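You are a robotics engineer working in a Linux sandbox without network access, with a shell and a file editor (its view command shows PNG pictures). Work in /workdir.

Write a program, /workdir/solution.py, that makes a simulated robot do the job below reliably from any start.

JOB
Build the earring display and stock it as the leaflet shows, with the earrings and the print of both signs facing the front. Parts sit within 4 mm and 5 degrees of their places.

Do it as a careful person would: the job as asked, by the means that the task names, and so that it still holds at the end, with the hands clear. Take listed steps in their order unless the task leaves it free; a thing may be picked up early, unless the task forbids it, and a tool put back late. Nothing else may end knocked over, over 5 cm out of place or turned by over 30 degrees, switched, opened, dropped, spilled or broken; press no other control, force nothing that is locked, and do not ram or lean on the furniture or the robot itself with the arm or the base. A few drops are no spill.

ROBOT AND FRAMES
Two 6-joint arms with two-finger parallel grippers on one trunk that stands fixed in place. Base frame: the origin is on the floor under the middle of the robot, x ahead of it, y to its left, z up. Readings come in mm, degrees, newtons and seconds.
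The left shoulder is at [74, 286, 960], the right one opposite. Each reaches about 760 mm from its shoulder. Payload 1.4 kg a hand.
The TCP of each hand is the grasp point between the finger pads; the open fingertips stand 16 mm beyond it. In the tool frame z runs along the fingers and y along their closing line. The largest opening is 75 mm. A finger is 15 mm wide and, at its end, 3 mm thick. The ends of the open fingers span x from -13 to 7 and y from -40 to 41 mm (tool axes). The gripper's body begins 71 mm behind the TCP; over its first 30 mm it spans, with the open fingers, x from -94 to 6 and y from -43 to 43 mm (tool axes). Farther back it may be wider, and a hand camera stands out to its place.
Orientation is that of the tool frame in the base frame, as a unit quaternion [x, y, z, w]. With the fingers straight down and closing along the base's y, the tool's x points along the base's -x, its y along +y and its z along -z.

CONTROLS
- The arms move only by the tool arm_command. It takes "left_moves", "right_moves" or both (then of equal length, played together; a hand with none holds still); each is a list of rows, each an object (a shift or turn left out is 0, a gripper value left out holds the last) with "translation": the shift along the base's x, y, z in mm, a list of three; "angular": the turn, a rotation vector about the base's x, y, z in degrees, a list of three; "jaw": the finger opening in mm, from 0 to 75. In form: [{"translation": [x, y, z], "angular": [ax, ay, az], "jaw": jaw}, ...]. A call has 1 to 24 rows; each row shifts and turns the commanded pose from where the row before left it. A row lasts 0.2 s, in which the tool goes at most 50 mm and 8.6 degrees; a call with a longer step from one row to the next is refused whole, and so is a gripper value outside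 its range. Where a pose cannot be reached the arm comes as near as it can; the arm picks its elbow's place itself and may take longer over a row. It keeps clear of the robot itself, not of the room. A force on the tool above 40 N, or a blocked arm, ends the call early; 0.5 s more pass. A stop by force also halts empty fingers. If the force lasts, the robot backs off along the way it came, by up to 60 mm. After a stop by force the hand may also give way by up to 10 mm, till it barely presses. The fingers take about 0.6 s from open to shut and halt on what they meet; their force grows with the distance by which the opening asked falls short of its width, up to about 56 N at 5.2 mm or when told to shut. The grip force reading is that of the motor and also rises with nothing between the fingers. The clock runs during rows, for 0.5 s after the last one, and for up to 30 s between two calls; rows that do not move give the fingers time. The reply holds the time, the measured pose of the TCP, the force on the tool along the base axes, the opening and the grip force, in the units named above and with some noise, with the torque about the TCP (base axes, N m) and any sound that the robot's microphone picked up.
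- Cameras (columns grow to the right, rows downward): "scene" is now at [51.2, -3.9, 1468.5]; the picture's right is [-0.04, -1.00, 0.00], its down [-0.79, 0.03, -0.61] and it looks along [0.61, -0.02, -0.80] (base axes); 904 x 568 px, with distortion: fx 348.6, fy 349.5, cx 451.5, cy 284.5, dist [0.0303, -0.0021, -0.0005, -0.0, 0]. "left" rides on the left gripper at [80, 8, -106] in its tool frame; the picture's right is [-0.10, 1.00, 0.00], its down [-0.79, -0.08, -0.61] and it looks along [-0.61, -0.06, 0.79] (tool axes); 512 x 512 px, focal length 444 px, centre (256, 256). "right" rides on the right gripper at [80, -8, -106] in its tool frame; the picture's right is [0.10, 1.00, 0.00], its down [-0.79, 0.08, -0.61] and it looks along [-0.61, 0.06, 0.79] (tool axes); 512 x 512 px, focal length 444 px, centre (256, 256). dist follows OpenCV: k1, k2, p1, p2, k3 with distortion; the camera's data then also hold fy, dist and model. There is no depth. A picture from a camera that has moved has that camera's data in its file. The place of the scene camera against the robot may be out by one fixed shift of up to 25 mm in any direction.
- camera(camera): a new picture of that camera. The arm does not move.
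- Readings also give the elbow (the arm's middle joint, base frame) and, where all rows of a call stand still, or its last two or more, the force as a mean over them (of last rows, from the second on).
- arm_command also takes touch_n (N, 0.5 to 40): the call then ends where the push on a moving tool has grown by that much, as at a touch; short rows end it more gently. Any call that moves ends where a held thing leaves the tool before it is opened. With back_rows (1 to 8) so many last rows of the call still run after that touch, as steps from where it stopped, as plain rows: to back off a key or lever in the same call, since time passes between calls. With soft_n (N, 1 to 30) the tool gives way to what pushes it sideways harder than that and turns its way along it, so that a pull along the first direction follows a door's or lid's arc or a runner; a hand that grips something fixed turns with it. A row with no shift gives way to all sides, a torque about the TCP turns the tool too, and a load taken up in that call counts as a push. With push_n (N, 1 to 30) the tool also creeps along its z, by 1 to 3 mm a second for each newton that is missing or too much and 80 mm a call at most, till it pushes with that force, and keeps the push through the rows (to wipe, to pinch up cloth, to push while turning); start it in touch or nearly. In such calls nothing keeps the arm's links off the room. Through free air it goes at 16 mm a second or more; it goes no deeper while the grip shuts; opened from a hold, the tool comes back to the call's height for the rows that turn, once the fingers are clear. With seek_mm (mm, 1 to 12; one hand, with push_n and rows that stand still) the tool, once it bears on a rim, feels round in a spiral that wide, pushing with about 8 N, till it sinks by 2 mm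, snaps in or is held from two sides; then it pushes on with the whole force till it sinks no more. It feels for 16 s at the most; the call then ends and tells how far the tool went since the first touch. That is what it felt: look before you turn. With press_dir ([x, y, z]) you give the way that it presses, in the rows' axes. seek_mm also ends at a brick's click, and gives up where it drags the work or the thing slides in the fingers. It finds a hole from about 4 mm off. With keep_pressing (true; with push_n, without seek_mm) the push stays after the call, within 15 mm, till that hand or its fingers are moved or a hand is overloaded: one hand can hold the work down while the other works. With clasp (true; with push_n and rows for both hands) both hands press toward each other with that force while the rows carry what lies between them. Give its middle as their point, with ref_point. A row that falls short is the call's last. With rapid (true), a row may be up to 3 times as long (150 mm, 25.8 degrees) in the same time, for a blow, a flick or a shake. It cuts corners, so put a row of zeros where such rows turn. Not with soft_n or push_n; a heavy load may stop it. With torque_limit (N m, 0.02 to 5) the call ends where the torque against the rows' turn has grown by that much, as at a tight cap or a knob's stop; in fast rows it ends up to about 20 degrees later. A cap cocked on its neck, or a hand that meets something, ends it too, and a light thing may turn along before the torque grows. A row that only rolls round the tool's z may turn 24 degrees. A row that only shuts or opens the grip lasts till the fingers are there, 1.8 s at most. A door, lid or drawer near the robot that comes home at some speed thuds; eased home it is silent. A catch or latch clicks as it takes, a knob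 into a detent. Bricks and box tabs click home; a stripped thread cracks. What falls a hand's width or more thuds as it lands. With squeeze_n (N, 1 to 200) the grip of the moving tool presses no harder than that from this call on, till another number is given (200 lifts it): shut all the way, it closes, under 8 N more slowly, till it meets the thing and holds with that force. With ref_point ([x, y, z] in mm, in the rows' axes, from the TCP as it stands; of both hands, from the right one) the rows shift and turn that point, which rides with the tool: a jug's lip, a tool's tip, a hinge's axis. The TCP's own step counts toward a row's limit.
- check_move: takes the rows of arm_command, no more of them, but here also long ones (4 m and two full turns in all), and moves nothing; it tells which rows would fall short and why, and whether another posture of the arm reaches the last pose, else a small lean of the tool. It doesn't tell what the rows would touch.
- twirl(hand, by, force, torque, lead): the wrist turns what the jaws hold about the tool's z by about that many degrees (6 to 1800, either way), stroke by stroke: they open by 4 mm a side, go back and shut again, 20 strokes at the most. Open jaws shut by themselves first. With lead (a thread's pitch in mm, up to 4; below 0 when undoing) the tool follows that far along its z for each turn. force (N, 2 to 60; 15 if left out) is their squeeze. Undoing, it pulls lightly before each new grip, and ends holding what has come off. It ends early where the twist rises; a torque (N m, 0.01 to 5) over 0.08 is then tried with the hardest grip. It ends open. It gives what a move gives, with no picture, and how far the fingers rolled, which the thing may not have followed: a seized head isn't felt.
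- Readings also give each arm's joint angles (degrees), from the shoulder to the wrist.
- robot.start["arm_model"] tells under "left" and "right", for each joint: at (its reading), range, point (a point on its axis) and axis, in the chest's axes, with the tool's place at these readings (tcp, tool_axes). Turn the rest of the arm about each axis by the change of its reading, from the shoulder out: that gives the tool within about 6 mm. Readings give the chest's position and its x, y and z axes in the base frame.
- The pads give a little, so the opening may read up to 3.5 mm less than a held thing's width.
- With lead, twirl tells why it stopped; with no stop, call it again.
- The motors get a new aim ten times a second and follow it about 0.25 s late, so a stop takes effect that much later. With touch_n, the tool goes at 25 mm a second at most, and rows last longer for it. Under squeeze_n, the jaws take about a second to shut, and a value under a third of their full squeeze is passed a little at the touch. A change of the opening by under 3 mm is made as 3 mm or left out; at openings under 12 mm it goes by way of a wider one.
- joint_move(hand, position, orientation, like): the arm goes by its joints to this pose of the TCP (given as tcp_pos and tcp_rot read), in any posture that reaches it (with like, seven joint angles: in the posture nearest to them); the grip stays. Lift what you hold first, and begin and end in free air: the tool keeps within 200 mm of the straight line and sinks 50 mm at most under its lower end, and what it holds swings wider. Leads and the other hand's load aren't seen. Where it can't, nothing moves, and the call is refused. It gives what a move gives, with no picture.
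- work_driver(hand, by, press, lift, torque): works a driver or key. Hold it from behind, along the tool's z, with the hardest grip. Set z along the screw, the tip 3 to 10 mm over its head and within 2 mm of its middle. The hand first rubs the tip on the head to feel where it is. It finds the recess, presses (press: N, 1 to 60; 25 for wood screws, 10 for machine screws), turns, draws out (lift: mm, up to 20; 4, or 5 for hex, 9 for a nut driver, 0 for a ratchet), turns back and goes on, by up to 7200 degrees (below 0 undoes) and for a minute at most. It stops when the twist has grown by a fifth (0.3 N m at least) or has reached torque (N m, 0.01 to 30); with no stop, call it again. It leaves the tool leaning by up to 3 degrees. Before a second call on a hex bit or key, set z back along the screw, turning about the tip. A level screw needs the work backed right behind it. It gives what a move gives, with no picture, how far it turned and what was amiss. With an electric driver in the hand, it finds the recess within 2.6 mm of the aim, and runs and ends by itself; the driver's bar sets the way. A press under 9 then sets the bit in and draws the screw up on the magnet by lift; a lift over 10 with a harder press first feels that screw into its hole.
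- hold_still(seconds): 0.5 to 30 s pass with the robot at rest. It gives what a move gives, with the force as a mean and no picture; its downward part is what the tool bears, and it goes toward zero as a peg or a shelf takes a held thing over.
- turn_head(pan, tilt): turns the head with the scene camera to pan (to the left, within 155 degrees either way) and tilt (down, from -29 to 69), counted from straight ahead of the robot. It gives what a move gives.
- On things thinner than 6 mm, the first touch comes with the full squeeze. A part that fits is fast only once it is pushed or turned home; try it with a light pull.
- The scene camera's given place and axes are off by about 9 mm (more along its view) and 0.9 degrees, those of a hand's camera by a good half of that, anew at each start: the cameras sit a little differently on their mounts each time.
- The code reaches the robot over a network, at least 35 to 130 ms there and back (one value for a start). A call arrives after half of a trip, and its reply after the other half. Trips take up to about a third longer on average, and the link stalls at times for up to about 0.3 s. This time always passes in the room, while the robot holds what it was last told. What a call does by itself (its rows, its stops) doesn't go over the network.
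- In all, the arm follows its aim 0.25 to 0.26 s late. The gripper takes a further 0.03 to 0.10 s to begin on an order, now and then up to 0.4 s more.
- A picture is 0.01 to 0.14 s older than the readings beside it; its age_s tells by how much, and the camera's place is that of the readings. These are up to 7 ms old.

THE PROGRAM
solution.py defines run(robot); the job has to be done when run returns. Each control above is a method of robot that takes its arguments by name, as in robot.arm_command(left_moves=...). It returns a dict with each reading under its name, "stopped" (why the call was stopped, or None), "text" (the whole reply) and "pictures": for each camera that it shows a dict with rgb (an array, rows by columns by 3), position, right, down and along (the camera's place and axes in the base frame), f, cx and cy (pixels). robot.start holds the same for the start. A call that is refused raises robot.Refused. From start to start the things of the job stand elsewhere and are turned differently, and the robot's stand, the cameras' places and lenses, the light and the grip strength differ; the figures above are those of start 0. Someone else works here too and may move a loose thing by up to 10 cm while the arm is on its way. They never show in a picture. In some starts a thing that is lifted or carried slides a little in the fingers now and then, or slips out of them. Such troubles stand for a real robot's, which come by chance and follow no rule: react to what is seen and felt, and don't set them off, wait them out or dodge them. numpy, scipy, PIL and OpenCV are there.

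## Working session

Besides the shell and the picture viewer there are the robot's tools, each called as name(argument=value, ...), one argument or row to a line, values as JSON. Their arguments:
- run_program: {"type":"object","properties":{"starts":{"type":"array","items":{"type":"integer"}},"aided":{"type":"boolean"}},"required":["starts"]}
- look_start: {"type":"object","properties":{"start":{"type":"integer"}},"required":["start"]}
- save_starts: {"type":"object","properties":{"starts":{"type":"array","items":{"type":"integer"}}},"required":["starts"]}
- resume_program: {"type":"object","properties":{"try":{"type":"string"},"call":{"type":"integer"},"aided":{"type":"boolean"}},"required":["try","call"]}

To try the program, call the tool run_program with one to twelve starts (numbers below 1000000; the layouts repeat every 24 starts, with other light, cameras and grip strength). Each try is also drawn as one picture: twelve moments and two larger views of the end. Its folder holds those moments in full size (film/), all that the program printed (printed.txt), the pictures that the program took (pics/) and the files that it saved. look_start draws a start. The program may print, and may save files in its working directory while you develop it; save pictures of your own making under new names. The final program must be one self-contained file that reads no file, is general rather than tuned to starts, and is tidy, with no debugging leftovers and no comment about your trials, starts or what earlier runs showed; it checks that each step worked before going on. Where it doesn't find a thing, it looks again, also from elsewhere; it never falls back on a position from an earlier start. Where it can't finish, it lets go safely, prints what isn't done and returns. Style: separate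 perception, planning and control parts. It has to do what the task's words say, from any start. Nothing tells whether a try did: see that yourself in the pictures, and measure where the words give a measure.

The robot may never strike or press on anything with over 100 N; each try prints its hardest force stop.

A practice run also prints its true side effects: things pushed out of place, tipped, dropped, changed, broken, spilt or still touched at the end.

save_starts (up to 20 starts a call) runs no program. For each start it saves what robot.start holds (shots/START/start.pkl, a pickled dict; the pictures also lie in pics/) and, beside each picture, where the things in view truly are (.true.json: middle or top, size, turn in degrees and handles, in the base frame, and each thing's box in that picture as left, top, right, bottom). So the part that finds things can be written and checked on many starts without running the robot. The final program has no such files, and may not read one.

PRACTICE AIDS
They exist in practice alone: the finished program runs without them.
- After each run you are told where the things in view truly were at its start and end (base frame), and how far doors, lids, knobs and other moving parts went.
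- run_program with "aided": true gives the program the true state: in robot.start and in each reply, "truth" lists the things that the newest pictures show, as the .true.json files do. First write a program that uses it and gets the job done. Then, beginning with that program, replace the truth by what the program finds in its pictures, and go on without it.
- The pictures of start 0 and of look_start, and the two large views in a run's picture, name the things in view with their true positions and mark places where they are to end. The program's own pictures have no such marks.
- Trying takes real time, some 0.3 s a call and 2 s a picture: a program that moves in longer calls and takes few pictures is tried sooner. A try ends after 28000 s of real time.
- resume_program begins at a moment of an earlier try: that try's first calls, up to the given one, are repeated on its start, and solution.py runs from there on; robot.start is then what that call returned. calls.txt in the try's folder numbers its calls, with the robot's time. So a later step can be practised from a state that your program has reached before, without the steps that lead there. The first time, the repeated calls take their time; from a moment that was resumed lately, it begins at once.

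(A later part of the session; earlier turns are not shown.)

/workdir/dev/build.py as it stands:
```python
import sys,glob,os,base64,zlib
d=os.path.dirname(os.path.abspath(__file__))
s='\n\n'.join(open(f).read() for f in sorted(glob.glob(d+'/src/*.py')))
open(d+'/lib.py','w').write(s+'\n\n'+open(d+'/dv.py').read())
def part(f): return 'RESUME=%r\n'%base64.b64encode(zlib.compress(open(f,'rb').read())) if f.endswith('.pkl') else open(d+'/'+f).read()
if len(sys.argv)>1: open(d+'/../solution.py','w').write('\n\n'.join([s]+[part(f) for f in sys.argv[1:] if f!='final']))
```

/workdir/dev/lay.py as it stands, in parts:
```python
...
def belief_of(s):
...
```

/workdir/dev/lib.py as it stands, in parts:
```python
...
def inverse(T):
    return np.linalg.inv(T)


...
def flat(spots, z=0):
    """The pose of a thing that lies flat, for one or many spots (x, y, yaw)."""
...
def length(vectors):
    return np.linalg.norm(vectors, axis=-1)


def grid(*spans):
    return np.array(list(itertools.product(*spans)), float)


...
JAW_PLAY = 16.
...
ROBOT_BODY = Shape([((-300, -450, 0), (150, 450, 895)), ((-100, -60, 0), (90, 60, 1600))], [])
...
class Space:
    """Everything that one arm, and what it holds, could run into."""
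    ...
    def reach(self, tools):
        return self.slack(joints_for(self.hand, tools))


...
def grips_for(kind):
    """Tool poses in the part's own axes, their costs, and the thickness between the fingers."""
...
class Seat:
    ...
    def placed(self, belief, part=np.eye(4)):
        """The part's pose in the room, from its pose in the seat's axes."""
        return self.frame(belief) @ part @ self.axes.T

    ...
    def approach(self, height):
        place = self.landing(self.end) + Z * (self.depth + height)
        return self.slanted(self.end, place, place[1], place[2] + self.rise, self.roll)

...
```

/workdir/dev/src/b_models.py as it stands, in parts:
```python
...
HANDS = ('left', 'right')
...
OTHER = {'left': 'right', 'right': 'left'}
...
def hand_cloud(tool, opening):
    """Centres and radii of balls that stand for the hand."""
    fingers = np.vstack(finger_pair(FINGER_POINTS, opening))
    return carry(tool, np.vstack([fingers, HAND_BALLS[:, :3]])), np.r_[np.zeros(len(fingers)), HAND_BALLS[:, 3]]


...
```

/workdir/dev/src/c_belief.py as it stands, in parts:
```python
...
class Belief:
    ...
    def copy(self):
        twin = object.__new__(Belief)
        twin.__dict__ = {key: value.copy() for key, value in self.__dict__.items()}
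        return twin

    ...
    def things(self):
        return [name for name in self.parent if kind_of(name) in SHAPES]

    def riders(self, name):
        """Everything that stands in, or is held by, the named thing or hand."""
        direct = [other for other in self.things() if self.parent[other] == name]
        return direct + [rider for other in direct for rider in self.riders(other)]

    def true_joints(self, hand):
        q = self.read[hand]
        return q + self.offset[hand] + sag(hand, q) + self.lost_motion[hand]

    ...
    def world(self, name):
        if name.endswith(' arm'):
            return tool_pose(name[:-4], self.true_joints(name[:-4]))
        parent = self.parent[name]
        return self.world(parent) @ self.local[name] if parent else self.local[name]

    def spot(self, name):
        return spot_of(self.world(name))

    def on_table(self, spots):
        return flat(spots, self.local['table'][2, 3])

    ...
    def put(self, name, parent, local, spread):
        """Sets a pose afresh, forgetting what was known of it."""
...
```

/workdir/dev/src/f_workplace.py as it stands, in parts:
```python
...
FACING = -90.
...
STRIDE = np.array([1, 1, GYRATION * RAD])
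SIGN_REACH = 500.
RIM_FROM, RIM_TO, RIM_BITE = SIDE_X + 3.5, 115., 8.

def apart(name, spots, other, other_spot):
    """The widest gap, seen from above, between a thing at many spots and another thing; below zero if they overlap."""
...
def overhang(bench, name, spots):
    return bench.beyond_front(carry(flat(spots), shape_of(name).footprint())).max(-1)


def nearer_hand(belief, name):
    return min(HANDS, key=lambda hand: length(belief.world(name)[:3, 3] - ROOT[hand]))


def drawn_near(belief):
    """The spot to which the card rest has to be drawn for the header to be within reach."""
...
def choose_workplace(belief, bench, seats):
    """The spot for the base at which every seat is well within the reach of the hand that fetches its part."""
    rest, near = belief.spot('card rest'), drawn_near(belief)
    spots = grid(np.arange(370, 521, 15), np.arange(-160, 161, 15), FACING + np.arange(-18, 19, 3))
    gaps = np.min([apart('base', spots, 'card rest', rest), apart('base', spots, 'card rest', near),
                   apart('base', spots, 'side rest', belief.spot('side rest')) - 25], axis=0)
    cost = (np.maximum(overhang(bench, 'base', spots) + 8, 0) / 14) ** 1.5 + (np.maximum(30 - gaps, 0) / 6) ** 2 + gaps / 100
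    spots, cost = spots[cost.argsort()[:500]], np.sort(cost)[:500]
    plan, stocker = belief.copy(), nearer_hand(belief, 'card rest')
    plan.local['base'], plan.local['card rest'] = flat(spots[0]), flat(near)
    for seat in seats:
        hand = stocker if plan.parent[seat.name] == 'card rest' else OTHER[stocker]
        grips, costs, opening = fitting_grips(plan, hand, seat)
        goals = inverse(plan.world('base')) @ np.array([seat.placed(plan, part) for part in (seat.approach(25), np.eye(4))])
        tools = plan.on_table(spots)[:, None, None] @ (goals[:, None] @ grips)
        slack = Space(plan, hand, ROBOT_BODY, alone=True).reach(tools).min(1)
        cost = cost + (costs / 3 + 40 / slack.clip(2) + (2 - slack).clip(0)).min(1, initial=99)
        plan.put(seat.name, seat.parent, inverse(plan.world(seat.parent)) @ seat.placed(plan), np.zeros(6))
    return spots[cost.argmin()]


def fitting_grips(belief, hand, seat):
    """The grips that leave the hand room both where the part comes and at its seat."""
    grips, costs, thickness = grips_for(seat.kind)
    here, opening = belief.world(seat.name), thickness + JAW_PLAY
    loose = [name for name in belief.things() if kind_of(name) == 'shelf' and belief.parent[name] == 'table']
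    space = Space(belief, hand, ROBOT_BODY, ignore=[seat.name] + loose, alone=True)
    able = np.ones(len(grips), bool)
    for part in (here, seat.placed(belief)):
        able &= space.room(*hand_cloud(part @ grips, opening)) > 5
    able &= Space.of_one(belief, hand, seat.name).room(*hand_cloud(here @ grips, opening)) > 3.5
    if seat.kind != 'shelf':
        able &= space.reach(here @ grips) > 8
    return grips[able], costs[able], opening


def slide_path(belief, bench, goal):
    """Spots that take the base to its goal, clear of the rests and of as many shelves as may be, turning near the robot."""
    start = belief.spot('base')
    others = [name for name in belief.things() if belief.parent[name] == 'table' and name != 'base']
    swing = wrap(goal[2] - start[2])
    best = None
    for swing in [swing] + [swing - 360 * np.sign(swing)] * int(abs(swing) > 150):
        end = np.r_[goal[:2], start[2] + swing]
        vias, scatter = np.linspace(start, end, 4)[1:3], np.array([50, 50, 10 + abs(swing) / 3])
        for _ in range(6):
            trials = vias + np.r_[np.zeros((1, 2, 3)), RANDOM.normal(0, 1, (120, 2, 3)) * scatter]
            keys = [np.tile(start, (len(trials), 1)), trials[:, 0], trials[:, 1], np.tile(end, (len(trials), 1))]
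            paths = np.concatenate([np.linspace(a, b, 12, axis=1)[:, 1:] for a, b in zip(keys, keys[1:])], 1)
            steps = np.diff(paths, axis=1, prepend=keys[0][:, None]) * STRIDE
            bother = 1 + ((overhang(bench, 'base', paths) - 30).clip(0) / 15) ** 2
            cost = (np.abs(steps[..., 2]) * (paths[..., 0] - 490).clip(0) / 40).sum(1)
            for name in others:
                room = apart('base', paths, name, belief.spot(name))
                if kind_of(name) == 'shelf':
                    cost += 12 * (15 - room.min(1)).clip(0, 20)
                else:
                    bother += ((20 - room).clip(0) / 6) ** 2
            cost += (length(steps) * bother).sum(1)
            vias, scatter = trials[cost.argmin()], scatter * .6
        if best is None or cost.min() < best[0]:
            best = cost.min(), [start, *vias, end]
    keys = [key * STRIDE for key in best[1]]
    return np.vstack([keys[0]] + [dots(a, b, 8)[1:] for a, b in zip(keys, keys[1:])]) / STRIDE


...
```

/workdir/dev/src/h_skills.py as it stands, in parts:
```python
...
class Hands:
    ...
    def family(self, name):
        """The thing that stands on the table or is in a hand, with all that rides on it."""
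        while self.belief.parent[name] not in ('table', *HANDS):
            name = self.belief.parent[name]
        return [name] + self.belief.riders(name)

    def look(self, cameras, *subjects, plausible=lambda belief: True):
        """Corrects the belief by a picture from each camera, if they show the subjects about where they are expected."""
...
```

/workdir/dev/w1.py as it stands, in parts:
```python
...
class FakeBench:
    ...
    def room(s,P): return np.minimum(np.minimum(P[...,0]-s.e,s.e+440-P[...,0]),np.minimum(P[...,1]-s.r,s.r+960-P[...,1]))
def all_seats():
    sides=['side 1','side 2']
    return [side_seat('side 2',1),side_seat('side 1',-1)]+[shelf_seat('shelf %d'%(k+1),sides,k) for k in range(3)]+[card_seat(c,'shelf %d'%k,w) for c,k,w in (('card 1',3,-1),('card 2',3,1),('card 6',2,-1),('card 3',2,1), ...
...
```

```bash
cd /workdir/dev; cat src/h_skills.py rec.py e8.py dv.py
```

```text
# ======================================================================================
# Control: looking, picking and fitting
# ======================================================================================

PARKED = {'left': np.array([52, -9, 107, 72, 0, 0.]), 'right': np.array([-22, -18, 112, 76, 0, 0.])}


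class Hands:
    """The two arms at work: one handles a part while the other one's camera watches."""

    def __init__(self, rig, fence):
        self.rig, self.belief, self.arms, self.fence = rig, rig.belief, rig.arms, fence

    def space(self, hand, **options):
        return Space(self.belief, hand, self.fence, **options)

    def park(self, hand):
        arm = self.arms[hand]
        if travel(arm.joints, PARKED[hand]) > 40:
            arm.follow(route(self.space(hand), arm.joints, PARKED[hand], arm.opening))

    def go(self, hand, q):
        """Takes an arm to a posture; the other arm makes way if need be."""
        arm = self.arms[hand]
        if self.space(hand).room_to_other_arm(q[None], arm.opening)[0] < 25:
            self.park(OTHER[hand])
        try:
            path = route(self.space(hand), arm.joints, q, arm.opening)
        except Setback:
            self.park(OTHER[hand])
            path = route(self.space(hand), arm.joints, q, arm.opening)
        arm.follow(path)

    def family(self, name):
        """The thing that stands on the table or is in a hand, with all that rides on it."""
        while self.belief.parent[name] not in ('table', *HANDS):
            name = self.belief.parent[name]
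        return [name] + self.belief.riders(name)

    def look(self, cameras, *subjects, plausible=lambda belief: True):
        """Corrects the belief by a picture from each camera, if they show the subjects about where they are expected."""
        names = list(dict.fromkeys(name for subject in subjects for name in self.family(subject)))
        views = [self.rig.view(hand) for hand in cameras]
        fit = best_fit(self.belief, views, names, [*cameras, *subjects], plausible)
        good = fit.share() > .35 and all(fit.share(name) > .25 for name in subjects if fit.expected.get(name, 0) > 10)
        self.note(views, fit, subjects, good)
        if good:
            self.belief.adopt(fit.belief)
        return good

    def note(self, *args):
        pass

    def choose_grip(self, name, goals, hands, toe=(0, 0, 0)):
        """The hand and grip that suit best both where the thing is and at the goal poses; near its toe if possible."""
        poses, costs, thickness = grips_for(kind_of(name))
        costs = costs + length(poses[:, :2, 3] - toe[:2]) / 70
        back, here = shift(z=-STAND_OFF), self.belief.world(name)
        choices = []
        for hand in hands:
            arm, cost = self.arms[hand], costs.copy()
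            stages = [(here @ poses, JAW_PLAY), (here @ poses @ back, JAW_PLAY), (shift(z=35) @ here @ poses, 0),
                      *[(goal @ poses, 0) for goal in goals], (goals[-1] @ poses @ back, JAW_PLAY)]
            space = self.space(hand, alone=True, ignore=[name])
            own = Space.of_one(self.belief, hand, name)
            for k, (tools, play) in enumerate(stages):
                postures = arm.posture_for(tools)
                slack = space.slack(postures)
                cost += np.where(slack > 2, 2 / slack.clip(2), np.inf)
                able = np.isfinite(cost)
                if able.any():
                    room = space.clearance(postures[able], thickness + play)
                    if k < 2:
                        room = np.minimum(room, own.clearance(postures[able], thickness + play))
                    cost[able] += np.where(room > 3.5, 3 / room.clip(3.5), np.inf)
            choices.append((cost.min(), hand, poses[cost.argmin()]))
        return min(choices, key=lambda choice: choice[0])

    def pick(self, name, hand, grip):
        arm, belief = self.arms[hand], self.belief
        thickness = grips_for(kind_of(name))[2]
        arm.set_jaw(thickness + JAW_PLAY)
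        self.go(hand, arm.posture_for(belief.world(name) @ grip @ shift(z=-STAND_OFF)))
        belief.loosen(self.family(name)[0], lying(2, .8))
        for stand_off in (STAND_OFF - 8, 0):
            if not self.look([hand], name):
                raise Setback(f'the {name} is not where it was')
            tool = belief.world(name) @ grip @ shift(z=-stand_off)
            arm.glide(tool)
            arm.settle(tool, tool @ shift(z=8), np.array([1.5, 1.2, 1.2, 1, 1, 1]), 3)
        self.look([hand], name)
        arm.set_jaw(0)
        self.say('closed', arm.opening, self.rig.grip_force[hand], gap(grip, belief.relative(hand, name)))
        self.take_in_hand(name, hand)
        arm.relax()
        arm.glide(shift(z=30) @ belief.world(hand), 5, free=False)
        if not self.look([hand], name):
            raise Setback(f'the {name} is not in the hand')
        self.say('held', arm.opening, gap(grip, belief.relative(hand, name)))

    def take_in_hand(self, name, hand):
        """The closing pads have centred the thing and turned it parallel to themselves."""
        belief = self.belief
        across = X if kind_of(name) == 'side' else Y
        local = belief.relative(name, hand)
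        normal = local[:3, :3] @ across
        local = turn(np.cross(normal, Y) * np.sign(normal[1]), 1 / RAD) @ local
        local = shift(y=-local[1, 3]) @ local
        belief.put(name, hand, local, np.zeros(6))
        belief.loosen(name, np.r_[1.2 - .9 * across, .5 + .7 * across], inverse(local)[:3, 3])

    def watch(self, hand, seat, tools):
        """Brings the other hand's camera to where it tells most about the part over its seat."""
        watcher, postures = self.arms[OTHER[hand]], self.arms[hand].posture_for(np.array(tools))
        names = [seat.name] + self.family('base')
        if watcher.jaw != WIDE_OPEN:
            watcher.set_jaw(WIDE_OPEN)
        later = self.belief.copy()
        later.set_joints(hand, later.as_read(hand, postures[-1]))
        later.strain(hand, later.world(seat.name)[:3, 3])
        unsettle_display(later, 1.5)
        later = foresee(later, hand, postures[-1], names)[0]
        space = Space(later, watcher.hand, self.fence)
        for q in postures[:-1]:
            space.avoid_other_arm(q)
        for q in ranked_views(space, seat.frame(later)[:3, 3] + Z * seat.depth, names, seat.concern)[:4]:
            try:
                return watcher.follow(route(self.space(watcher.hand), watcher.joints, q, watcher.opening))
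            except Setback:
                pass
        raise Setback(f'no view of the place for the {seat.name}')

    def let_go(self, name, hand, parent):
        arm, belief = self.arms[hand], self.belief
        arm.relax()
        belief.hand_over(name, parent)
        arm.set_jaw(grips_for(kind_of(name))[2] + JAW_PLAY)
        arm.glide(belief.world(hand) @ shift(z=-STAND_OFF), free=False)

    def install(self, seat):
        """Fetches a part and puts it in its seat."""
        choices = []
        for seat.end in (-1, 1):
            goals = [seat.placed(self.belief, part) for part in (seat.approach(25), seat.approach(-4), np.eye(4))]
            choices.append((*self.choose_grip(seat.name, goals, HANDS, carry(seat.axes, seat.tip(seat.end))), seat.end))
        cost, hand, grip, seat.end = min(choices, key=lambda choice: choice[0])
        if not np.isfinite(cost):
            raise Setback(f'no grip on the {seat.name} is in reach')
        self.say('INSTALL', seat.name, hand, cost, seat.end, grip[:3, 3], grip[:3, 2])
        self.pick(seat.name, hand, grip)
        Fitting(self, hand, seat).run()


SHIFTINESS = {'base': lying(.15, .05), 'side': [.15, .3, .05, .05, .5, .1], 'shelf': [.4, .4, .1, .2, .05, .15],
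              'card': [.2, .1, .05, .7, .05, .1], 'price': [.1, .1, .05, .3, .05, .1], 'header': [.5, .3, .1, .5, .05, .1]}


def unsettle_display(belief, sway):
    """Allows for the play of the display's parts, and for its frame swaying sideways by so many degrees."""
    together = {}
    for name in ['base'] + belief.riders('base'):
        belief.loosen(name, SHIFTINESS[kind_of(name)])
        if kind_of(name) == 'side':
            together[name] = np.r_[0, 0, 0, Y * sway]
            belief.loosen(name, together[name] / 3)
        elif kind_of(name) in ('shelf', 'header'):
            together[name] = np.r_[X * sway * RAD * belief.local[name][2, 3], 0, 0, 0]
    belief.loosen_together(together)


PRESS = 2.5
LEAN_LIMIT = .085


class Fitting:
    """Feels a held part into its seat, one end after the other, under the eyes of both hands' cameras."""

    def __init__(self, hands, hand, seat):
        self.hands, self.belief, self.hand, self.arm, self.seat = hands, hands.belief, hand, hands.arms[hand], seat
        self.force = np.zeros(3)

    def tool_for(self, part):
        return self.seat.placed(self.belief, part) @ inverse(self.belief.local[self.seat.name])

    def miss(self, end):
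        return self.seat.miss(self.belief, end)

    def caught(self, end):
        return self.miss(end)[2] < self.seat.depth - 2.5 and abs(self.miss(end)[1]) < 2.5

    def seated(self):
        return max(self.miss(end)[2] for end in (-1, 1)) < 2.5

    def inspect(self, tag='', sway=1.5):
        seat, belief = self.seat, self.belief
        unsettle_display(belief, sway if seat.bridges or seat.kind == 'card' else 0)
        belief.allow_slip(seat.name, 1 if self.force.any() else .2)
        seen = self.hands.look(HANDS, seat.name, *seat.holders, plausible=seat.possible)
        self.hands.say('   ', tag, self.miss(seat.end), self.miss(-seat.end), gap(np.eye(4), seat.part(belief))[3:], 'lean', np.array(
            [gap(np.eye(4), belief.local[n])[4] for n in belief.riders('base') if kind_of(n) == 'side']))
        if not seen:
            raise Setback(f'the {seat.name} is not seen over its place')

    def steer(self, tag, end, *stages):
        """Takes the part through stages of (rows, pose, force at one end), all in the seat's axes, and looks."""
        seat, belief = self.seat, self.belief
        part, parts, forces = seat.part(belief), [], []
        for rows, next_part, next_force in stages:
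            parts += list(between(part, next_part, rows))
            forces += list(np.linspace(self.force, next_force, rows + 1)[1:])
            part, self.force = next_part, next_force
        point = carry(belief.world(seat.name) @ seat.axes, seat.tip(end))
        self.arm.bear([self.tool_for(part) for part in parts], forces @ seat.frame(belief)[:3, :3].T, point)
        self.inspect(tag)

    def run(self):
        seat, hands = self.seat, self.hands
        hands.go(self.hand, self.arm.posture_for(self.tool_for(seat.approach(25))))
        hands.watch(self.hand, seat, [self.tool_for(part) for part in (seat.approach(25), np.eye(4), seat.approach(0))])
        self.inspect('high', .3)
        first, second = seat.end, -seat.end
        for attempt in range(4):
            if not self.caught(first):
                self.catch(first, lambda place: seat.slanted(first, place, place[1], place[2] + seat.rise, seat.roll))
            if seat.bridges and not self.caught(second):
                self.catch(second, lambda place: seat.slanted(second, place, 0, seat.depth / 2 - 1, seat.roll))
            elif not self.caught(second):
                self.level()
            if self.caught(first) and self.caught(second) and not self.seated():
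                self.press_home(3 + attempt)
            if self.seated():
                break
        else:
            raise Setback(f'the {seat.name} does not go home')
        if seat.bridges or seat.kind == 'card':
            self.straighten()
        hands.let_go(seat.name, self.hand, seat.parent)
        self.belief.loosen(seat.name, [.5, .5, 1, 1, 1, .3])
        unsettle_display(self.belief, 1.5)
        hands.look(HANDS, seat.name, plausible=seat.possible)
        hands.say('    DONE', self.miss(seat.end), self.miss(-seat.end), gap(np.eye(4), seat.part(self.belief))[3:])

    def catch(self, end, pose_at):
        """Sets one end down by its place and sweeps it across until it drops in."""
        seat = self.seat
        feels = X + Y if seat.kind == 'shelf' else Y
        sway = LEAN_LIMIT * (seat.ends[0][1][2] + seat.depth) * X * (seat.kind == 'shelf')
        for attempt in range(5):
            def at(place, height):
                return pose_at(seat.home(self.belief, end) + place + Z * (seat.depth + height))

            landing = seat.landing(seat.end)
            if attempt:
                self.arm.glide(self.tool_for(at(self.miss(end) * (1, 1, 0), 7)), 3, free=False)
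            self.force = 0 * Z
            self.arm.glide(self.tool_for(at(landing, 7)), 4, free=end == seat.end)
            self.inspect('hover')
            self.steer('land', end, (3, at(landing, 0), 0 * Z), (3, at(landing, -1), -PRESS * Z))
            for effort in (2, 3, 3.5):
                miss = self.miss(end)
                if self.caught(end) or np.abs(miss * feels).max() > 6:
                    break
                way, goal = -np.sign(miss) * feels, miss * (1 - feels) * X
                self.steer('sweep', end, (7, at(goal + way * (1 + sway), -1), effort * way / length(way) - PRESS * Z),
                           (4, at(goal, -1), -PRESS * Z))
            if self.caught(end):
                return
        raise Setback(f'the {seat.name} does not catch')

    def level(self):
        """With one corner in the slot: sinks it, slides it to the slot's end and lowers the other corner."""
        seat, end = self.seat, self.seat.end

        def at(x, z, share):
            return seat.slanted(end, np.array([x * end, 0, z]), 0, z + share * max(seat.rise, seat.depth + 4))

        self.steer('sink', end, (3, at(-6, 3, .9), Y - Z), (3, at(-5, 1, 1), -Y - Z), (2, at(-4, 1, 1), -Z))
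        along = 2 * end * X
        self.steer('level', end, (4, at(1, 2, 1), along), (3, at(1, 1, .5), along - Z + .7 * Y),
                   (3, at(1, 0, .2), .7 * along - Z - .7 * Y), (2, at(0, 0, 0), -2 * Z))

    def press_home(self, force):
        """With both ends caught: lowers the part level, shaking it a little."""
        height = self.seat.part(self.belief)[2, 3]
        self.steer('press', 0, (3, shift(z=height * .8), 0 * Z), (3, shift(z=height * .3), X + Y - force / 2 * Z),
                   (3, shift(), -X - Y - force * Z), (2, shift(), -force * Z))

    def straighten(self):
        """Brings the display's frame upright by the part in the hand."""
        seat = self.seat
        for _ in range(3):
            off = frame_lean(self.belief) * RAD * (seat.frame(self.belief)[2, 3] - self.belief.world('base')[2, 3])
            if abs(frame_lean(self.belief)) < 1.2:
                return
            self.steer('upright', 0, (4, shift(x=-off) @ seat.part(self.belief), 0 * Z))


def frame_lean(belief):
    return np.mean([gap(np.eye(4), belief.local[name])[4] for name in belief.riders('base') if kind_of(name) == 'side'])
import base64,zlib
class Recorder:
    def __init__(s,robot,n=0): s.r=robot; s.start=robot.start; s.Refused=robot.Refused; s.log=[]; s.n=n; s.truth=robot.start.get('truth'); s.t=robot.start.get('time',0)
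    def __getattr__(s,name):
        def call(**kw):
            r=getattr(s.r,name)(**kw); s.n+=1; s.t=r.get('time',s.t)
            if r.get('truth') is not None: s.truth=r['truth']
            for c,p in r.get('pictures',{}).items(): cv2.imwrite('raw%04d_%s.png'%(s.n,c),np.ascontiguousarray(p['rgb'][:,:,::-1]))
            s.log.append((s.n,name,kw,{k:({c:{a:b for a,b in p.items() if a!='rgb'} for c,p in v.items()} if k=='pictures' else v) for k,v in r.items()})); return r
        return call
    def save(s): pickle.dump(s.log,open('log.pkl','wb'))
def true_of(rob,kind): return [(t['centre'],t['yaw'],t['tilt']) for k,t in truth_list(rob.truth) if k==kind]
def fmt(a): return ' '.join(('%.2f'%x if isinstance(x,float) else np.array2string(x,precision=1,separator=',').replace(' ','') if isinstance(x,np.ndarray) else str(x)) for x in a)
def _say(self,*a): print(self.rig.robot.n,fmt(a))
def _note(self,views,fit,subjects,good):
    n=self.rig.robot.n; t='%.2f s%.1f %s %s'%(fit.share(),fit.surprise,' '.join('%s=%.2f/%d'%(k,fit.share(k),fit.expected.get(k,0)) for k in subjects),'' if good else 'BAD')
    (not good) and print(n,'  look',t); cv2.imwrite('fit%04d.jpg'%n,np.hstack([draw_fit(v,[fit],1.5,'%d %s %s'%(n,v.camera,t)) for v in views])[:,:,::-1]); pickle.dump(dict(self.belief.__dict__,cov=self.belief.cov.astype(np.float32)),open('b%04d.pkl'%n,'wb')); pickle.dump((subjects,list(fit.expected),fit.share(),len(views)),open('n%04d.pkl'%n,'wb'))
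Hands.say=_say; Hands.note=_note
def checkpoint(H,**extra):
    n=H.rig.robot.n; print('checkpoint',n,'t=%.0f'%H.rig.robot.t,extra.get('step',''))
    pickle.dump(dict(n=n,belief=H.belief.__dict__,arms={h:{k:v for k,v in a.__dict__.items() if k not in('rig','belief')} for h,a in H.arms.items()},fence=np.stack([H.fence.low,H.fence.high],1),extra=extra),open('ck%04d.pkl'%n,'wb'))
RESUME=None
def restore(robot):
    d=pickle.loads(zlib.decompress(base64.b64decode(RESUME))); robot.n=d['n']; rig=Rig(robot); rig.belief.__dict__=d['belief']
    for h,a in rig.arms.items(): a.__dict__.update(d['arms'][h])
    return Hands(rig,Shape(d['fence'],[])),d['extra']
def begin(robot):
    if RESUME: return restore(robot)
    rig=Rig(robot); B=rig.belief
    for h in HANDS: rig.arms[h].follow([PARKED[h]])
    robot.turn_head(pan=0,tilt=54); robot.camera(camera='scene'); from_truth(B,robot.truth,2); H=Hands(rig,surroundings(B))
    for h in HANDS:
        a=rig.arms[h]
        H.go(h,ranked_views(H.space(h),B.world('base')[:3,3],['base'],lambda b:b.sensitivity(h,'base'),near=300,far=380)[0])
        for j in (25,50,75):
            a.set_jaw(j); v=rig.view(h); f=Fit(B,lambda b:dots_of_fingers(b,v)); B.adopt(f.belief)
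        v.mask=v.robot_mask(B); f=best_fit(B,[v],['base']); B.adopt(f.belief); print(h,'first %.2f'%f.share(),B.offset[h],gap(MOUNT[h],B.local[h+' camera']))
        H.park(h)
    checkpoint(H); return H,{}
def run(robot):
    robot=Recorder(robot)
    try: go(robot)
    finally: robot.save()
def go(robot):
    H,ex=begin(robot); B=H.belief; sides=['side 1','side 2']
    seats=[side_seat('side 2',1),side_seat('side 1',-1)]+[shelf_seat('shelf %d'%n,sides,k) for k,n in ((0,1),(1,3))]
    seats+=[card_seat('card 2','shelf 3',-1),card_seat('card 3','shelf 3',1),card_seat('card 5','shelf 1',-1),card_seat('card 1','shelf 1',1),price_seat(),header_seat(sides)]
    for k in range(ex.get('step',0),len(seats)):
        H.install(seats[k]); print('    true',true_of(robot,seats[k].kind)); checkpoint(H,step=k+1)
# development helpers (not part of the program)
import pickle,sys,time,os
np.set_printoptions(precision=2,suppress=True,linewidth=200)
TRUE_NAME={'display base':'base','stepped side':'side','display shelf':'shelf','header sign':'header','price sign':'price','card rest':'card rest','slotted rest':'side rest'}
def truth_list(T):
    T=T['things'] if isinstance(T,dict) else T
    return [('card' if 'earring card' in t['name'] else TRUE_NAME[t['name']],t) for t in T if 'earring card' in t['name'] or t['name'] in TRUE_NAME]
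def from_truth(belief,T,noise=0,spread=(5,1.5)):
    L=truth_list(T); P=lambda t:flat((*t['centre'][:2],t['yaw'])); of=lambda k:[t for a,t in L if a==k]
    nz=lambda:nudge(RANDOM.normal(0,1,6)*[1,1,0,0,0,.2]*noise)
    for t in of('base'): belief.put('base','table',P(t)@nz(),lying(*spread))
    for i,t in enumerate(of('shelf')): belief.put('shelf %d'%(i+1),'table',P(t)@nz(),lying(*spread))
    s=of('side')
    if len(s)==2: belief.put('side rest','table',flat((*np.mean([t['centre'][:2] for t in s],0),s[0]['yaw']))@nz(),lying(*spread))
    for t in of('header'):
        c=of('card'); belief.put('card rest','table',flat((*np.mean([k['centre'][:2] for k in c],0),t['yaw']))@shift(0,70.5)@nz(),lying(*spread))
    for n,r,l in SUPPLY:
        if r in belief.parent: belief.put(n,r,l,[.3,.6,.1,.1,.6,.2] if kind_of(n)=='side' else [.6,.3,.1,1.5,.1,.4])
def draw_fit(view,fits,k=1.5,text=''):
    im=cv2.resize(view.image.clip(0,255).astype(np.uint8),None,fx=k,fy=k,interpolation=cv2.INTER_CUBIC)
    m=cv2.resize(view.mask.astype(np.uint8),im.shape[1::-1]); cv2.drawContours(im,cv2.findContours(m,cv2.RETR_LIST,cv2.CHAIN_APPROX_SIMPLE)[0],-1,(80,80,255),1)
    for f in fits:
        if not hasattr(f,'spots'): continue
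        for u,t in zip(f.spots.pixels[f.spots.camera==view.camera],f.trust[f.spots.camera==view.camera]): cv2.circle(im,tuple(((u+.5)*k-.5).round().astype(int)),1,(0,255,0) if t>.3 else (255,0,0),-1 if k>1.9 else 0)
    if view.camera!='scene': im=im[::-1,::-1].copy()
    for i,t in enumerate(text.split('\n')): cv2.putText(im,t,(4,14+14*i),0,.45,(255,255,0),1)
    return im
def save_sheet(ims,cols,out='/tmp/s.png'):
    h=max(i.shape[0] for i in ims); w=max(i.shape[1] for i in ims); ims=[np.pad(i,((0,h-i.shape[0]),(0,w-i.shape[1]),(0,0))) for i in ims]; ims+=[ims[0]*0]*(-len(ims)%cols)
    cv2.imwrite(out,np.vstack([np.hstack(ims[i:i+cols]) for i in range(0,len(ims),cols)])[:,:,::-1])
```

```bash
cd /workdir/dev; cat w1.py w2.py lay.py
```

```text
from lay import *
class FakeBench:
    def __init__(s,e,r): s.e,s.r=e,r
    def beyond_front(s,P): return s.e-P[...,0]
    def room(s,P): return np.minimum(np.minimum(P[...,0]-s.e,s.e+440-P[...,0]),np.minimum(P[...,1]-s.r,s.r+960-P[...,1]))
def all_seats():
    sides=['side 1','side 2']
    return [side_seat('side 2',1),side_seat('side 1',-1)]+[shelf_seat('shelf %d'%(k+1),sides,k) for k in range(3)]+[card_seat(c,'shelf %d'%k,w) for c,k,w in (('card 1',3,-1),('card 2',3,1),('card 6',2,-1),('card 3',2,1),('card 4',1,1),('card 5',1,-1))]+[price_seat(),header_seat(sides)]
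if __name__=='__main__':
    ims=[]; out={}
    for s in [int(a) for a in sys.argv[1:]] or range(24):
        B,e,r=belief_of(s); bench=FakeBench(e,r); B0=B.copy(); t=time.time(); goal=choose_workplace(B,bench,all_seats()); t1=time.time(); path=slide_path(B,bench,goal); t2=time.time(); extra=[('base',flat(p),(255,200,150)) for p in path[::-6]]+[('base',flat(goal),(255,0,0)),('card rest',flat(drawn_near(B)),(200,0,200))]; msg=''
        for n in ('shelf 1','shelf 2','shelf 3'):
            if in_the_way(B,n,B.spot(n),path)>0:
                sp=parking_spots(B,bench,n,path,'left'); msg+=' park%d'%len(sp)
                if len(sp): B.local[n]=flat(sp[0]); extra.append((n,flat(sp[0]),(0,0,255)))
        fence=Shape([((e+460,-2000,0),(2000,2000,2000)),((290,-2000,0),(2000,r-80,1300)),((330,r+975,0),(2000,2000,830))],[]); P=path; t3=time.time()
        while len(P)>1:
            h,g,c=choose_rim_grip(B,fence,P); msg+=' %s%d'%(h and h[0],c)
            if c<2: msg+=' STUCK'; break
            P=P[c-1:]; B.local['base']=flat(P[0])
        print(s,goal,'over %d pull %d'%(overhang(bench,'base',goal),length(drawn_near(B)[:2]-B.spot('card rest')[:2])),len(path),msg,'t %.1f %.1f %.1f %.1f'%(t1-t,t2-t1,t3-t2,time.time()-t3))
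        out[s]=B.__dict__; im=top(B0,e,r,extra=extra); cv2.putText(im,str(s),(5,20),0,.6,(255,0,0),2); ims.append(im)
    save_sheet(ims,4); pickle.dump(out,open('placed.pkl','wb'))
from w1 import *
for s,spots in ((4,[(385,-70,-84),(430,-40,-90),(440,-40,-96)]),(3,[(445,-40,-102),(480,-50,-90),(480,-50,-99)]),(8,[(445,50,-96),(480,40,-96)])):
  for SR in (500,470):
    import lib; lib.SIGN_REACH=SR
    B,e,r=belief_of(s)
    for spot in spots:
        plan=B.copy(); plan.local['base']=flat(spot); plan.local['card rest']=flat(drawn_near(B)); out=''
        for seat in all_seats():
            hand='right' if plan.parent[seat.name]=='card rest' else 'left'; g,c,o=fitting_grips(plan,hand,seat)
            T=np.array([seat.placed(plan,p) for p in (seat.approach(25),np.eye(4))])[:,None]@g; sl=Space(plan,hand,ROBOT_BODY,alone=True).reach(T).min(0)
            out+=' %s:%d(%d)'%(seat.name[:2],sl.max(),np.degrees(np.arccos(-g[sl.argmax(),2,2]))) if len(g) else ' %s:--'%seat.name[:2]
            plan.put(seat.name,seat.parent,inverse(plan.world(seat.parent))@seat.placed(plan),np.zeros(6))
        print(s,SR,spot,out)
from lib import *
LAY=pickle.load(open('layouts.pkl','rb'))
def belief_of(s):
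    B=Belief()
    for h in HANDS: B.read[h]=np.array([20*SIGN[h],-10,100,70,0,0.]); B.opening[h]=75
    T=LAY[s]; from_truth(B,T)
    if 'side rest' not in B.parent:
        B.put('side rest','table',flat((740,270,-90)),lying(1,1))
        for n,r,l in SUPPLY[:2]: B.put(n,r,l,np.zeros(6))
    fan=[t['centre'] for t in T if 'fan van' in t['name']]; fan=fan[0] if fan else {8:(537,-616),13:(437,-766),18:(437,-666),21:(487,-716),1:(537,-716),3:(537,-716)}[s]
    return B,fan[0]-157,fan[1]+216
def top(B,edge,right,k=.42,extra=()):
    im=np.full((int(720*k),int(1000*k),3),255,np.uint8); px=lambda P:np.c_[(right+1000-P[:,1]-20)*k,(edge+620-P[:,0])*k].astype(np.int32)
    cv2.polylines(im,[px(np.array([[edge,right+1100],[edge,right],[1100,right]]))],False,(0,0,0),1)
    for h in HANDS: cv2.circle(im,tuple(px(ROOT[h][None])[0].tolist()),int(531*k),(200,200,255),1)
    for n,T,c in [(n,B.world(n),(0,120,0)) for n in B.things()]+list(extra):
        s=SHAPES[kind_of(n)]; P=carry(T,grid(*s.bounds.T[:2],(0,))[[0,1,3,2]]); cv2.polylines(im,[px(P)],True,c,1)
        if n=='base': cv2.polylines(im,[px(carry(T,np.array([[-26,-80,0],[26,-80,0.]])))],False,c,2)
    return im
if __name__=='__main__':
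    ims=[]
    for s in range(24):
        B,e,r=belief_of(s); im=top(B,e,r); cv2.putText(im,str(s),(5,20),0,.6,(255,0,0),2); ims.append(im)
    save_sheet(ims,4)
```

```bash
cd /workdir/dev; python3 - <<'E'
import re
p='src/f_workplace.py'; s=open(p).read()
a=s.index("    plan, stocker = belief.copy(), nearer_hand"); b=s.index("def slide_path")
s=s[:a]+'''    plan, stocker = belief.copy(), nearer_hand(belief, 'card rest')
    plan.local['base'] = flat(spots[0])
    for seat in seats:
        if seat.kind in SIGNS:
            plan.local['card rest'] = flat(near)
        hand = stocker if plan.parent[seat.name] == 'card rest' else OTHER[stocker]
        grips, costs = fitting_grips(plan, hand, seat)
        goals = inverse(plan.world('base')) @ np.array([seat.placed(plan, part) for part in (seat.approach(25), np.eye(4))])
        tools = plan.on_table(spots)[:, None, None] @ (goals[:, None] @ grips)
        slack = Space(plan, hand, ROBOT_BODY, alone=True).reach(tools).min(1)
        cost = cost + (costs / 3 + 40 / slack.clip(2) + (2 - slack).clip(0)).min(1, initial=99)
        plan.put(seat.name, seat.parent, inverse(plan.world(seat.parent)) @ seat.placed(plan), np.zeros(6))
    return spots[cost.argmin()]


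def fitting_grips(belief, hand, seat):
    """The grips that leave the hand room both where the part comes and at its seat."""
    grips, costs, thickness = grips_for(seat.kind)
    here, opening = belief.world(seat.name), thickness + JAW_PLAY

    def free(part, family):
        space = Space(belief, hand, ROBOT_BODY, ignore=set(belief.things()) - set(family), alone=True)
        return space.room(*hand_cloud(part @ grips, opening)) > 4

    able = free(seat.placed(belief), belief.family('base')) & free(here, belief.family(seat.name))
    if seat.kind != 'shelf':
        able &= Space(belief, hand, ROBOT_BODY, alone=True).reach(here @ grips) > 8
    return grips[able], costs[able]


'''+s[b:]
s=s.replace("SIGN_REACH = 500.\n","SIGNS = ('price', 'header')\nSIGN_REACH = 490.\n")
open(p,'w').write(s)
p='src/c_belief.py'; s=open(p).read()
s=s.replace('''    def true_joints(self, hand):''','''    def family(self, name):
        """The thing that stands on the table or is in a hand, with all that rides on it."""
        while self.parent[name] not in ('table', *HANDS):
            name = self.parent[name]
        return [name] + self.riders(name)

    def true_joints(self, hand):''')
open(p,'w').write(s)
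p='src/h_skills.py'; s=open(p).read()
a=s.index("    def family(self, name):"); b=s.index("    def look(")
s=s[:a]+s[b:]
s=s.replace("self.family(","self.belief.family(")
open(p,'w').write(s)
s=open('w1.py').read()
s=s.replace("(('card 1',3,-1),('card 2',3,1),('card 6',2,-1),('card 3',2,1),('card 4',1,1),('card 5',1,-1))","(('card 2',3,1),('card 1',3,-1),('card 3',2,1),('card 6',2,-1),('card 4',1,1),('card 5',1,-1))")
open('w1.py','w').write(s)
open('w2.py','w').write('''from w1 import *
for s in [int(a) for a in sys.argv[1:]] or range(24):
    B,e,r=belief_of(s); bench=FakeBench(e,r); spot=choose_workplace(B,bench,all_seats())
    plan=B.copy(); plan.local['base']=flat(spot); out=''; near=drawn_near(B)
    for seat in all_seats():
        if seat.kind in SIGNS: plan.local['card rest']=flat(near)
        hand='right' if plan.parent[seat.name]=='card rest' else 'left'; g,c=fitting_grips(plan,hand,seat)
        T=np.array([seat.placed(plan,p) for p in (seat.approach(25),np.eye(4))])[:,None]@g; sl=Space(plan,hand,ROBOT_BODY,alone=True).reach(T).min(0)
        out+=' %s:%d(%d)'%(seat.name[:2],sl.max(),np.degrees(np.arccos(-g[sl.argmax(),2,2]))) if len(g) else ' %s:--'%seat.name[:2]
        plan.put(seat.name,seat.parent,inverse(plan.world(seat.parent))@seat.placed(plan),np.zeros(6))
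    print(s,spot.astype(int),'o%d'%overhang(bench,'base',spot),out)
''')
E
python3 build.py; time python3 w2.py
```

```text
0 [475 -70 -90] o5  si:27(59) si:57(50) sh:49(48) sh:27(48) sh:-23(48) ca:4(24) ca:20(40) ca:18(32) ca:2(7) ca:45(32) ca:48(32) pr:53(24) he:-17(32)
1 [445 -25 -90] o35  si:42(50) si:60(40) sh:49(48) sh:43(48) sh:16(48) ca:28(40) ca:29(40) ca:25(15) ca:28(24) ca:47(32) ca:51(32) pr:54(24) he:7(32)
2 [445  35 -93] o40  si:53(50) si:40(50) sh:48(40) sh:40(48) sh:19(48) ca:33(40) ca:19(40) ca:43(40) ca:47(40) ca:52(32) ca:53(32) pr:60(24) he:29(56)
3 [430 -55 -90] o50  si:38(59) si:59(40) sh:52(48) sh:46(48) sh:17(48) ca:23(32) ca:33(40) ca:28(15) ca:25(15) ca:48(24) ca:50(32) pr:53(15) he:10(32)
4 [385 -70 -84] o56  si:31(59) si:55(40) sh:59(40) sh:57(48) sh:44(48) ca:14(15) ca:28(32) ca:17(15) ca:9(7) ca:45(24) ca:44(15) pr:48(0) he:7(24)
5 [430  35 -96] o11  si:55(40) si:55(40) sh:48(40) sh:39(48) sh:20(48) ca:40(40) ca:32(40) ca:46(32) ca:51(40) ca:55(32) ca:56(32) pr:59(24) he:39(56)
6 [415 -40 -93] o20  si:46(50) si:60(40) sh:51(40) sh:46(48) sh:26(48) ca:30(32) ca:39(40) ca:24(7) ca:25(15) ca:51(24) ca:53(32) pr:51(15) he:16(40)
7 [415 -55 -90] o15  si:38(59) si:59(40) sh:53(40) sh:49(48) sh:27(48) ca:20(24) ca:36(40) ca:24(7) ca:19(7) ca:49(24) ca:50(32) pr:51(7) he:6(24)
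8 [445  50 -93] o40  si:54(50) si:30(59) sh:48(40) sh:39(48) sh:20(48) ca:33(40) ca:12(40) ca:44(40) ca:44(40) ca:53(32) ca:51(32) pr:59(24) he:27(56)
9 [445  20 -90] o35  si:50(50) si:59(40) sh:49(40) sh:43(48) sh:23(48) ca:29(40) ca:19(40) ca:38(32) ca:36(32) ca:50(32) ca:52(32) pr:58(24) he:20(56)
10 [415  80 -90] o15  si:58(40) si:42(29) sh:52(40) sh:43(48) sh:30(48) ca:35(40) ca:16(40) ca:45(40) ca:45(40) ca:54(32) ca:52(32) pr:59(24) he:35(56)
11 [415 -55 -90] o15  si:38(59) si:59(40) sh:53(40) sh:49(48) sh:27(48) ca:25(32) ca:36(40) ca:25(7) ca:26(15) ca:49(24) ca:50(32) pr:51(7) he:11(40)
12 [415  80 -93] o20  si:60(40) si:35(50) sh:51(40) sh:42(48) sh:27(48) ca:39(40) ca:21(40) ca:47(40) ca:47(40) ca:56(32) ca:54(40) pr:58(24) he:38(56)
13 [385 -70 -93] o0  si:39(50) si:59(40) sh:54(40) sh:51(48) sh:33(48) ca:26(24) ca:41(40) ca:24(0) ca:25(7) ca:48(24) ca:54(24) pr:47(7) he:21(40)
14 [430 -10 -93] o5  si:49(50) si:58(40) sh:49(40) sh:43(48) sh:23(48) ca:36(40) ca:36(40) ca:36(24) ca:31(24) ca:50(32) ca:54(32) pr:55(15) he:25(48)
15 [385 -25 -90] o-5  si:45(50) si:54(40) sh:58(40) sh:50(48) sh:38(48) ca:39(40) ca:41(40) ca:33(15) ca:38(24) ca:53(24) ca:54(32) pr:51(7) he:20(40)
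16 [430  35 -90] o0  si:51(50) si:54(40) sh:52(40) sh:45(48) sh:28(48) ca:33(40) ca:24(40) ca:42(40) ca:47(40) ca:51(32) ca:53(32) pr:60(24) he:30(56)
17 [460 -10 -90] o20  si:41(59) si:42(59) sh:48(48) sh:40(48) sh:7(48) ca:25(40) ca:18(40) ca:21(15) ca:24(24) ca:48(32) ca:50(32) pr:56(24) he:-12(32)
18 [385 -10 -90] o-5  si:47(50) si:52(29) sh:58(40) sh:49(48) sh:38(48) ca:40(40) ca:42(40) ca:40(24) ca:38(24) ca:53(24) ca:54(32) pr:50(7) he:31(48)
19 [400 -40 -96] o-8  si:48(50) si:58(40) sh:51(40) sh:46(48) sh:26(48) ca:40(40) ca:44(40) ca:41(24) ca:39(24) ca:52(24) ca:55(32) pr:51(7) he:34(48)
20 [ 370 -115  -90] o10  si:26(70) si:55(40) sh:58(48) sh:54(48) sh:31(48) ca:16(7) ca:33(32) ca:21(24) ca:15(7) ca:44(15) ca:48(15) pr:45(7) he:11(32)
21 [400 -40 -99] o46  si:49(50) si:59(40) sh:49(40) sh:43(48) sh:22(48) ca:29(24) ca:46(40) ca:20(0) ca:20(7) ca:51(24) ca:54(32) pr:51(7) he:16(32)
22 [ 370 -115  -90] o10  si:26(70) si:55(40) sh:58(48) sh:54(48) sh:31(48) ca:15(7) ca:33(32) ca:23(32) ca:8(15) ca:44(15) ca:48(15) pr:45(7) he:11(32)
23 [415  50 -90] o15  si:54(40) si:49(40) sh:54(40) sh:44(48) sh:31(48) ca:36(40) ca:28(40) ca:43(32) ca:48(40) ca:52(32) ca:55(32) pr:59(24) he:35(56)
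real	0m55.307s
user	1m21.552s
sys	0m1.691s
```

```bash
cd /workdir/dev; python3 - <<'E'
p='src/f_workplace.py'; s=open(p).read()
a=s.index("    rest, near = belief.spot('card rest')"); b=s.index("        hand = stocker if")
s=s[:a]+'''    rest, near = belief.spot('card rest'), drawn_near(belief)
    spots = grid(np.arange(355, 481, 15), np.arange(-160, 161, 15), FACING + np.arange(-12, 13, 3))
    gaps = np.min([apart('base', spots, 'card rest', rest), apart('base', spots, 'card rest', near),
                   apart('base', spots, 'side rest', belief.spot('side rest')) - 25], axis=0)
    over = overhang(bench, 'base', spots)
    able = (gaps > 18) & (gaps < 130) & (over < 65)
    spots, cost = spots[able], ((over + 8).clip(0) / 16)[able] ** 1.5 + ((30 - gaps).clip(0) / 6)[able] ** 2
    plan, stocker = belief.copy(), nearer_hand(belief, 'card rest')
    plan.local['base'], plan.local['card rest'] = flat(spots[cost.argmin()]), flat(near)
    for seat in seats:
'''+s[b:]
open(p,'w').write(s)
s=open('w2.py').read()
s=s.replace("        if seat.kind in SIGNS: plan.local","        plan.local").replace("for s in [int(a) for a in sys.argv[1:]] or range(24):","import lib; lib.SIGN_REACH=float(sys.argv[1])\nfor s in [int(a) for a in sys.argv[2:]] or range(24):").replace("'o%d'%overhang(bench,'base',spot)","'o%d'%overhang(bench,'base',spot),'p%d ro%d'%(length(near[:2]-B.spot('card rest')[:2]),overhang(bench,'card rest',near))")
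open('w2.py','w').write(s)
E
python3 build.py; export OMP_NUM_THREADS=1; (python3 w2.py 490 0 2 3 4 7 8 17 20 21 > /tmp/a.txt &  python3 w2.py 460 0 2 3 4 7 8 17 20 21 > /tmp/b.txt; wait); cat /tmp/a.txt; echo; cat /tmp/b.txt
```

```text
0 [430 -70 -90] o50 p85 ro69  si:37(59) si:54(50) sh:53(48) sh:45(48) sh:11(48) ca:11(15) ca:32(40) ca:20(40) ca:7(0) ca:46(24) ca:48(24) pr:51(15) he:7(32)
2 [430  35 -90] o50 p90 ro70  si:50(50) si:37(50) sh:52(40) sh:45(48) sh:28(48) ca:33(40) ca:24(40) ca:41(32) ca:38(32) ca:51(32) ca:53(32) pr:60(24) he:30(56)
3 [430 -55 -90] o50 p90 ro65  si:38(59) si:59(40) sh:52(48) sh:46(48) sh:17(48) ca:23(32) ca:33(40) ca:22(7) ca:16(7) ca:48(24) ca:50(32) pr:53(15) he:10(32)
4 [385 -70 -81] o61 p120 ro36  si:29(59) si:53(40) sh:61(40) sh:59(48) sh:47(48) ca:6(0) ca:20(24) ca:27(32) ca:6(7) ca:42(24) ca:38(7) pr:49(0) he:4(24)
7 [400 -55 -90] o30 p104 ro24  si:39(50) si:59(40) sh:55(40) sh:51(48) sh:34(48) ca:17(15) ca:38(40) ca:16(40) ca:12(0) ca:51(24) ca:51(24) pr:51(7) he:8(24)
8 [430  50 -90] o50 p125 ro69  si:51(50) si:26(59) sh:52(40) sh:44(48) sh:28(48) ca:33(40) ca:19(40) ca:40(32) ca:35(32) ca:52(32) ca:52(32) pr:60(24) he:28(56)
17 [430 -10 -93] o55 p90 ro65  si:41(59) si:36(59) sh:49(40) sh:43(48) sh:23(48) ca:27(32) ca:36(40) ca:20(7) ca:20(15) ca:50(32) ca:54(32) pr:55(15) he:12(40)
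20 [ 355 -115  -90] o25 p74 ro-20  si:26(59) si:54(40) sh:58(40) sh:55(48) sh:37(48) ca:14(0) ca:29(24) ca:25(32) ca:7(15) ca:44(15) ca:43(7) pr:45(7) he:14(32)
21 [385 -55 -90] o45 p114 ro23  si:42(50) si:57(40) sh:57(40) sh:52(48) sh:37(48) ca:19(15) ca:41(40) ca:15(40) ca:13(0) ca:51(24) ca:53(24) pr:49(7) he:10(32)

0 [430 -70 -90] o50 p115 ro99  si:37(59) si:54(50) sh:53(48) sh:45(48) sh:11(48) ca:11(15) ca:24(32) ca:20(40) ca:5(0) ca:46(24) ca:47(24) pr:51(15) he:10(32)
2 [430  35 -90] o50 p119 ro100  si:50(50) si:37(50) sh:52(40) sh:45(48) sh:28(48) ca:33(40) ca:24(40) ca:41(32) ca:38(32) ca:51(32) ca:53(32) pr:60(24) he:30(56)
3 [430 -55 -90] o50 p120 ro95  si:38(59) si:59(40) sh:52(48) sh:46(48) sh:17(48) ca:17(24) ca:33(40) ca:17(40) ca:16(7) ca:48(24) ca:50(32) pr:53(15) he:10(32)
4 [385 -70 -81] o61 p145 ro60  si:29(59) si:53(40) sh:61(40) sh:59(48) sh:47(48) ca:5(7) ca:20(24) ca:27(32) ca:6(7) ca:42(24) ca:37(7) pr:49(0) he:11(32)
7 [400 -55 -90] o30 p135 ro54  si:39(50) si:59(40) sh:55(40) sh:51(48) sh:34(48) ca:17(15) ca:38(40) ca:16(40) ca:9(0) ca:51(24) ca:51(24) pr:51(7) he:12(32)
8 [430  50 -90] o50 p145 ro89  si:51(50) si:26(59) sh:52(40) sh:44(48) sh:28(48) ca:33(40) ca:19(40) ca:40(32) ca:35(32) ca:52(32) ca:52(32) pr:60(24) he:28(56)
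17 [430 -10 -90] o50 p119 ro95  si:39(59) si:36(59) sh:51(40) sh:46(48) sh:27(48) ca:24(32) ca:33(40) ca:19(7) ca:18(15) ca:48(32) ca:52(32) pr:55(15) he:11(32)
20 [ 385 -100  -84] o6 p105 ro9  si:19(70) si:53(40) sh:60(48) sh:57(48) sh:37(48) ca:8(0) ca:21(24) ca:29(32) ca:7(7) ca:41(24) ca:39(7) pr:47(0) he:12(32)
21 [385 -55 -90] o45 p145 ro53  si:42(50) si:57(40) sh:57(40) sh:52(48) sh:37(48) ca:19(15) ca:32(32) ca:15(40) ca:12(0) ca:51(24) ca:53(24) pr:49(7) he:11(24)
```

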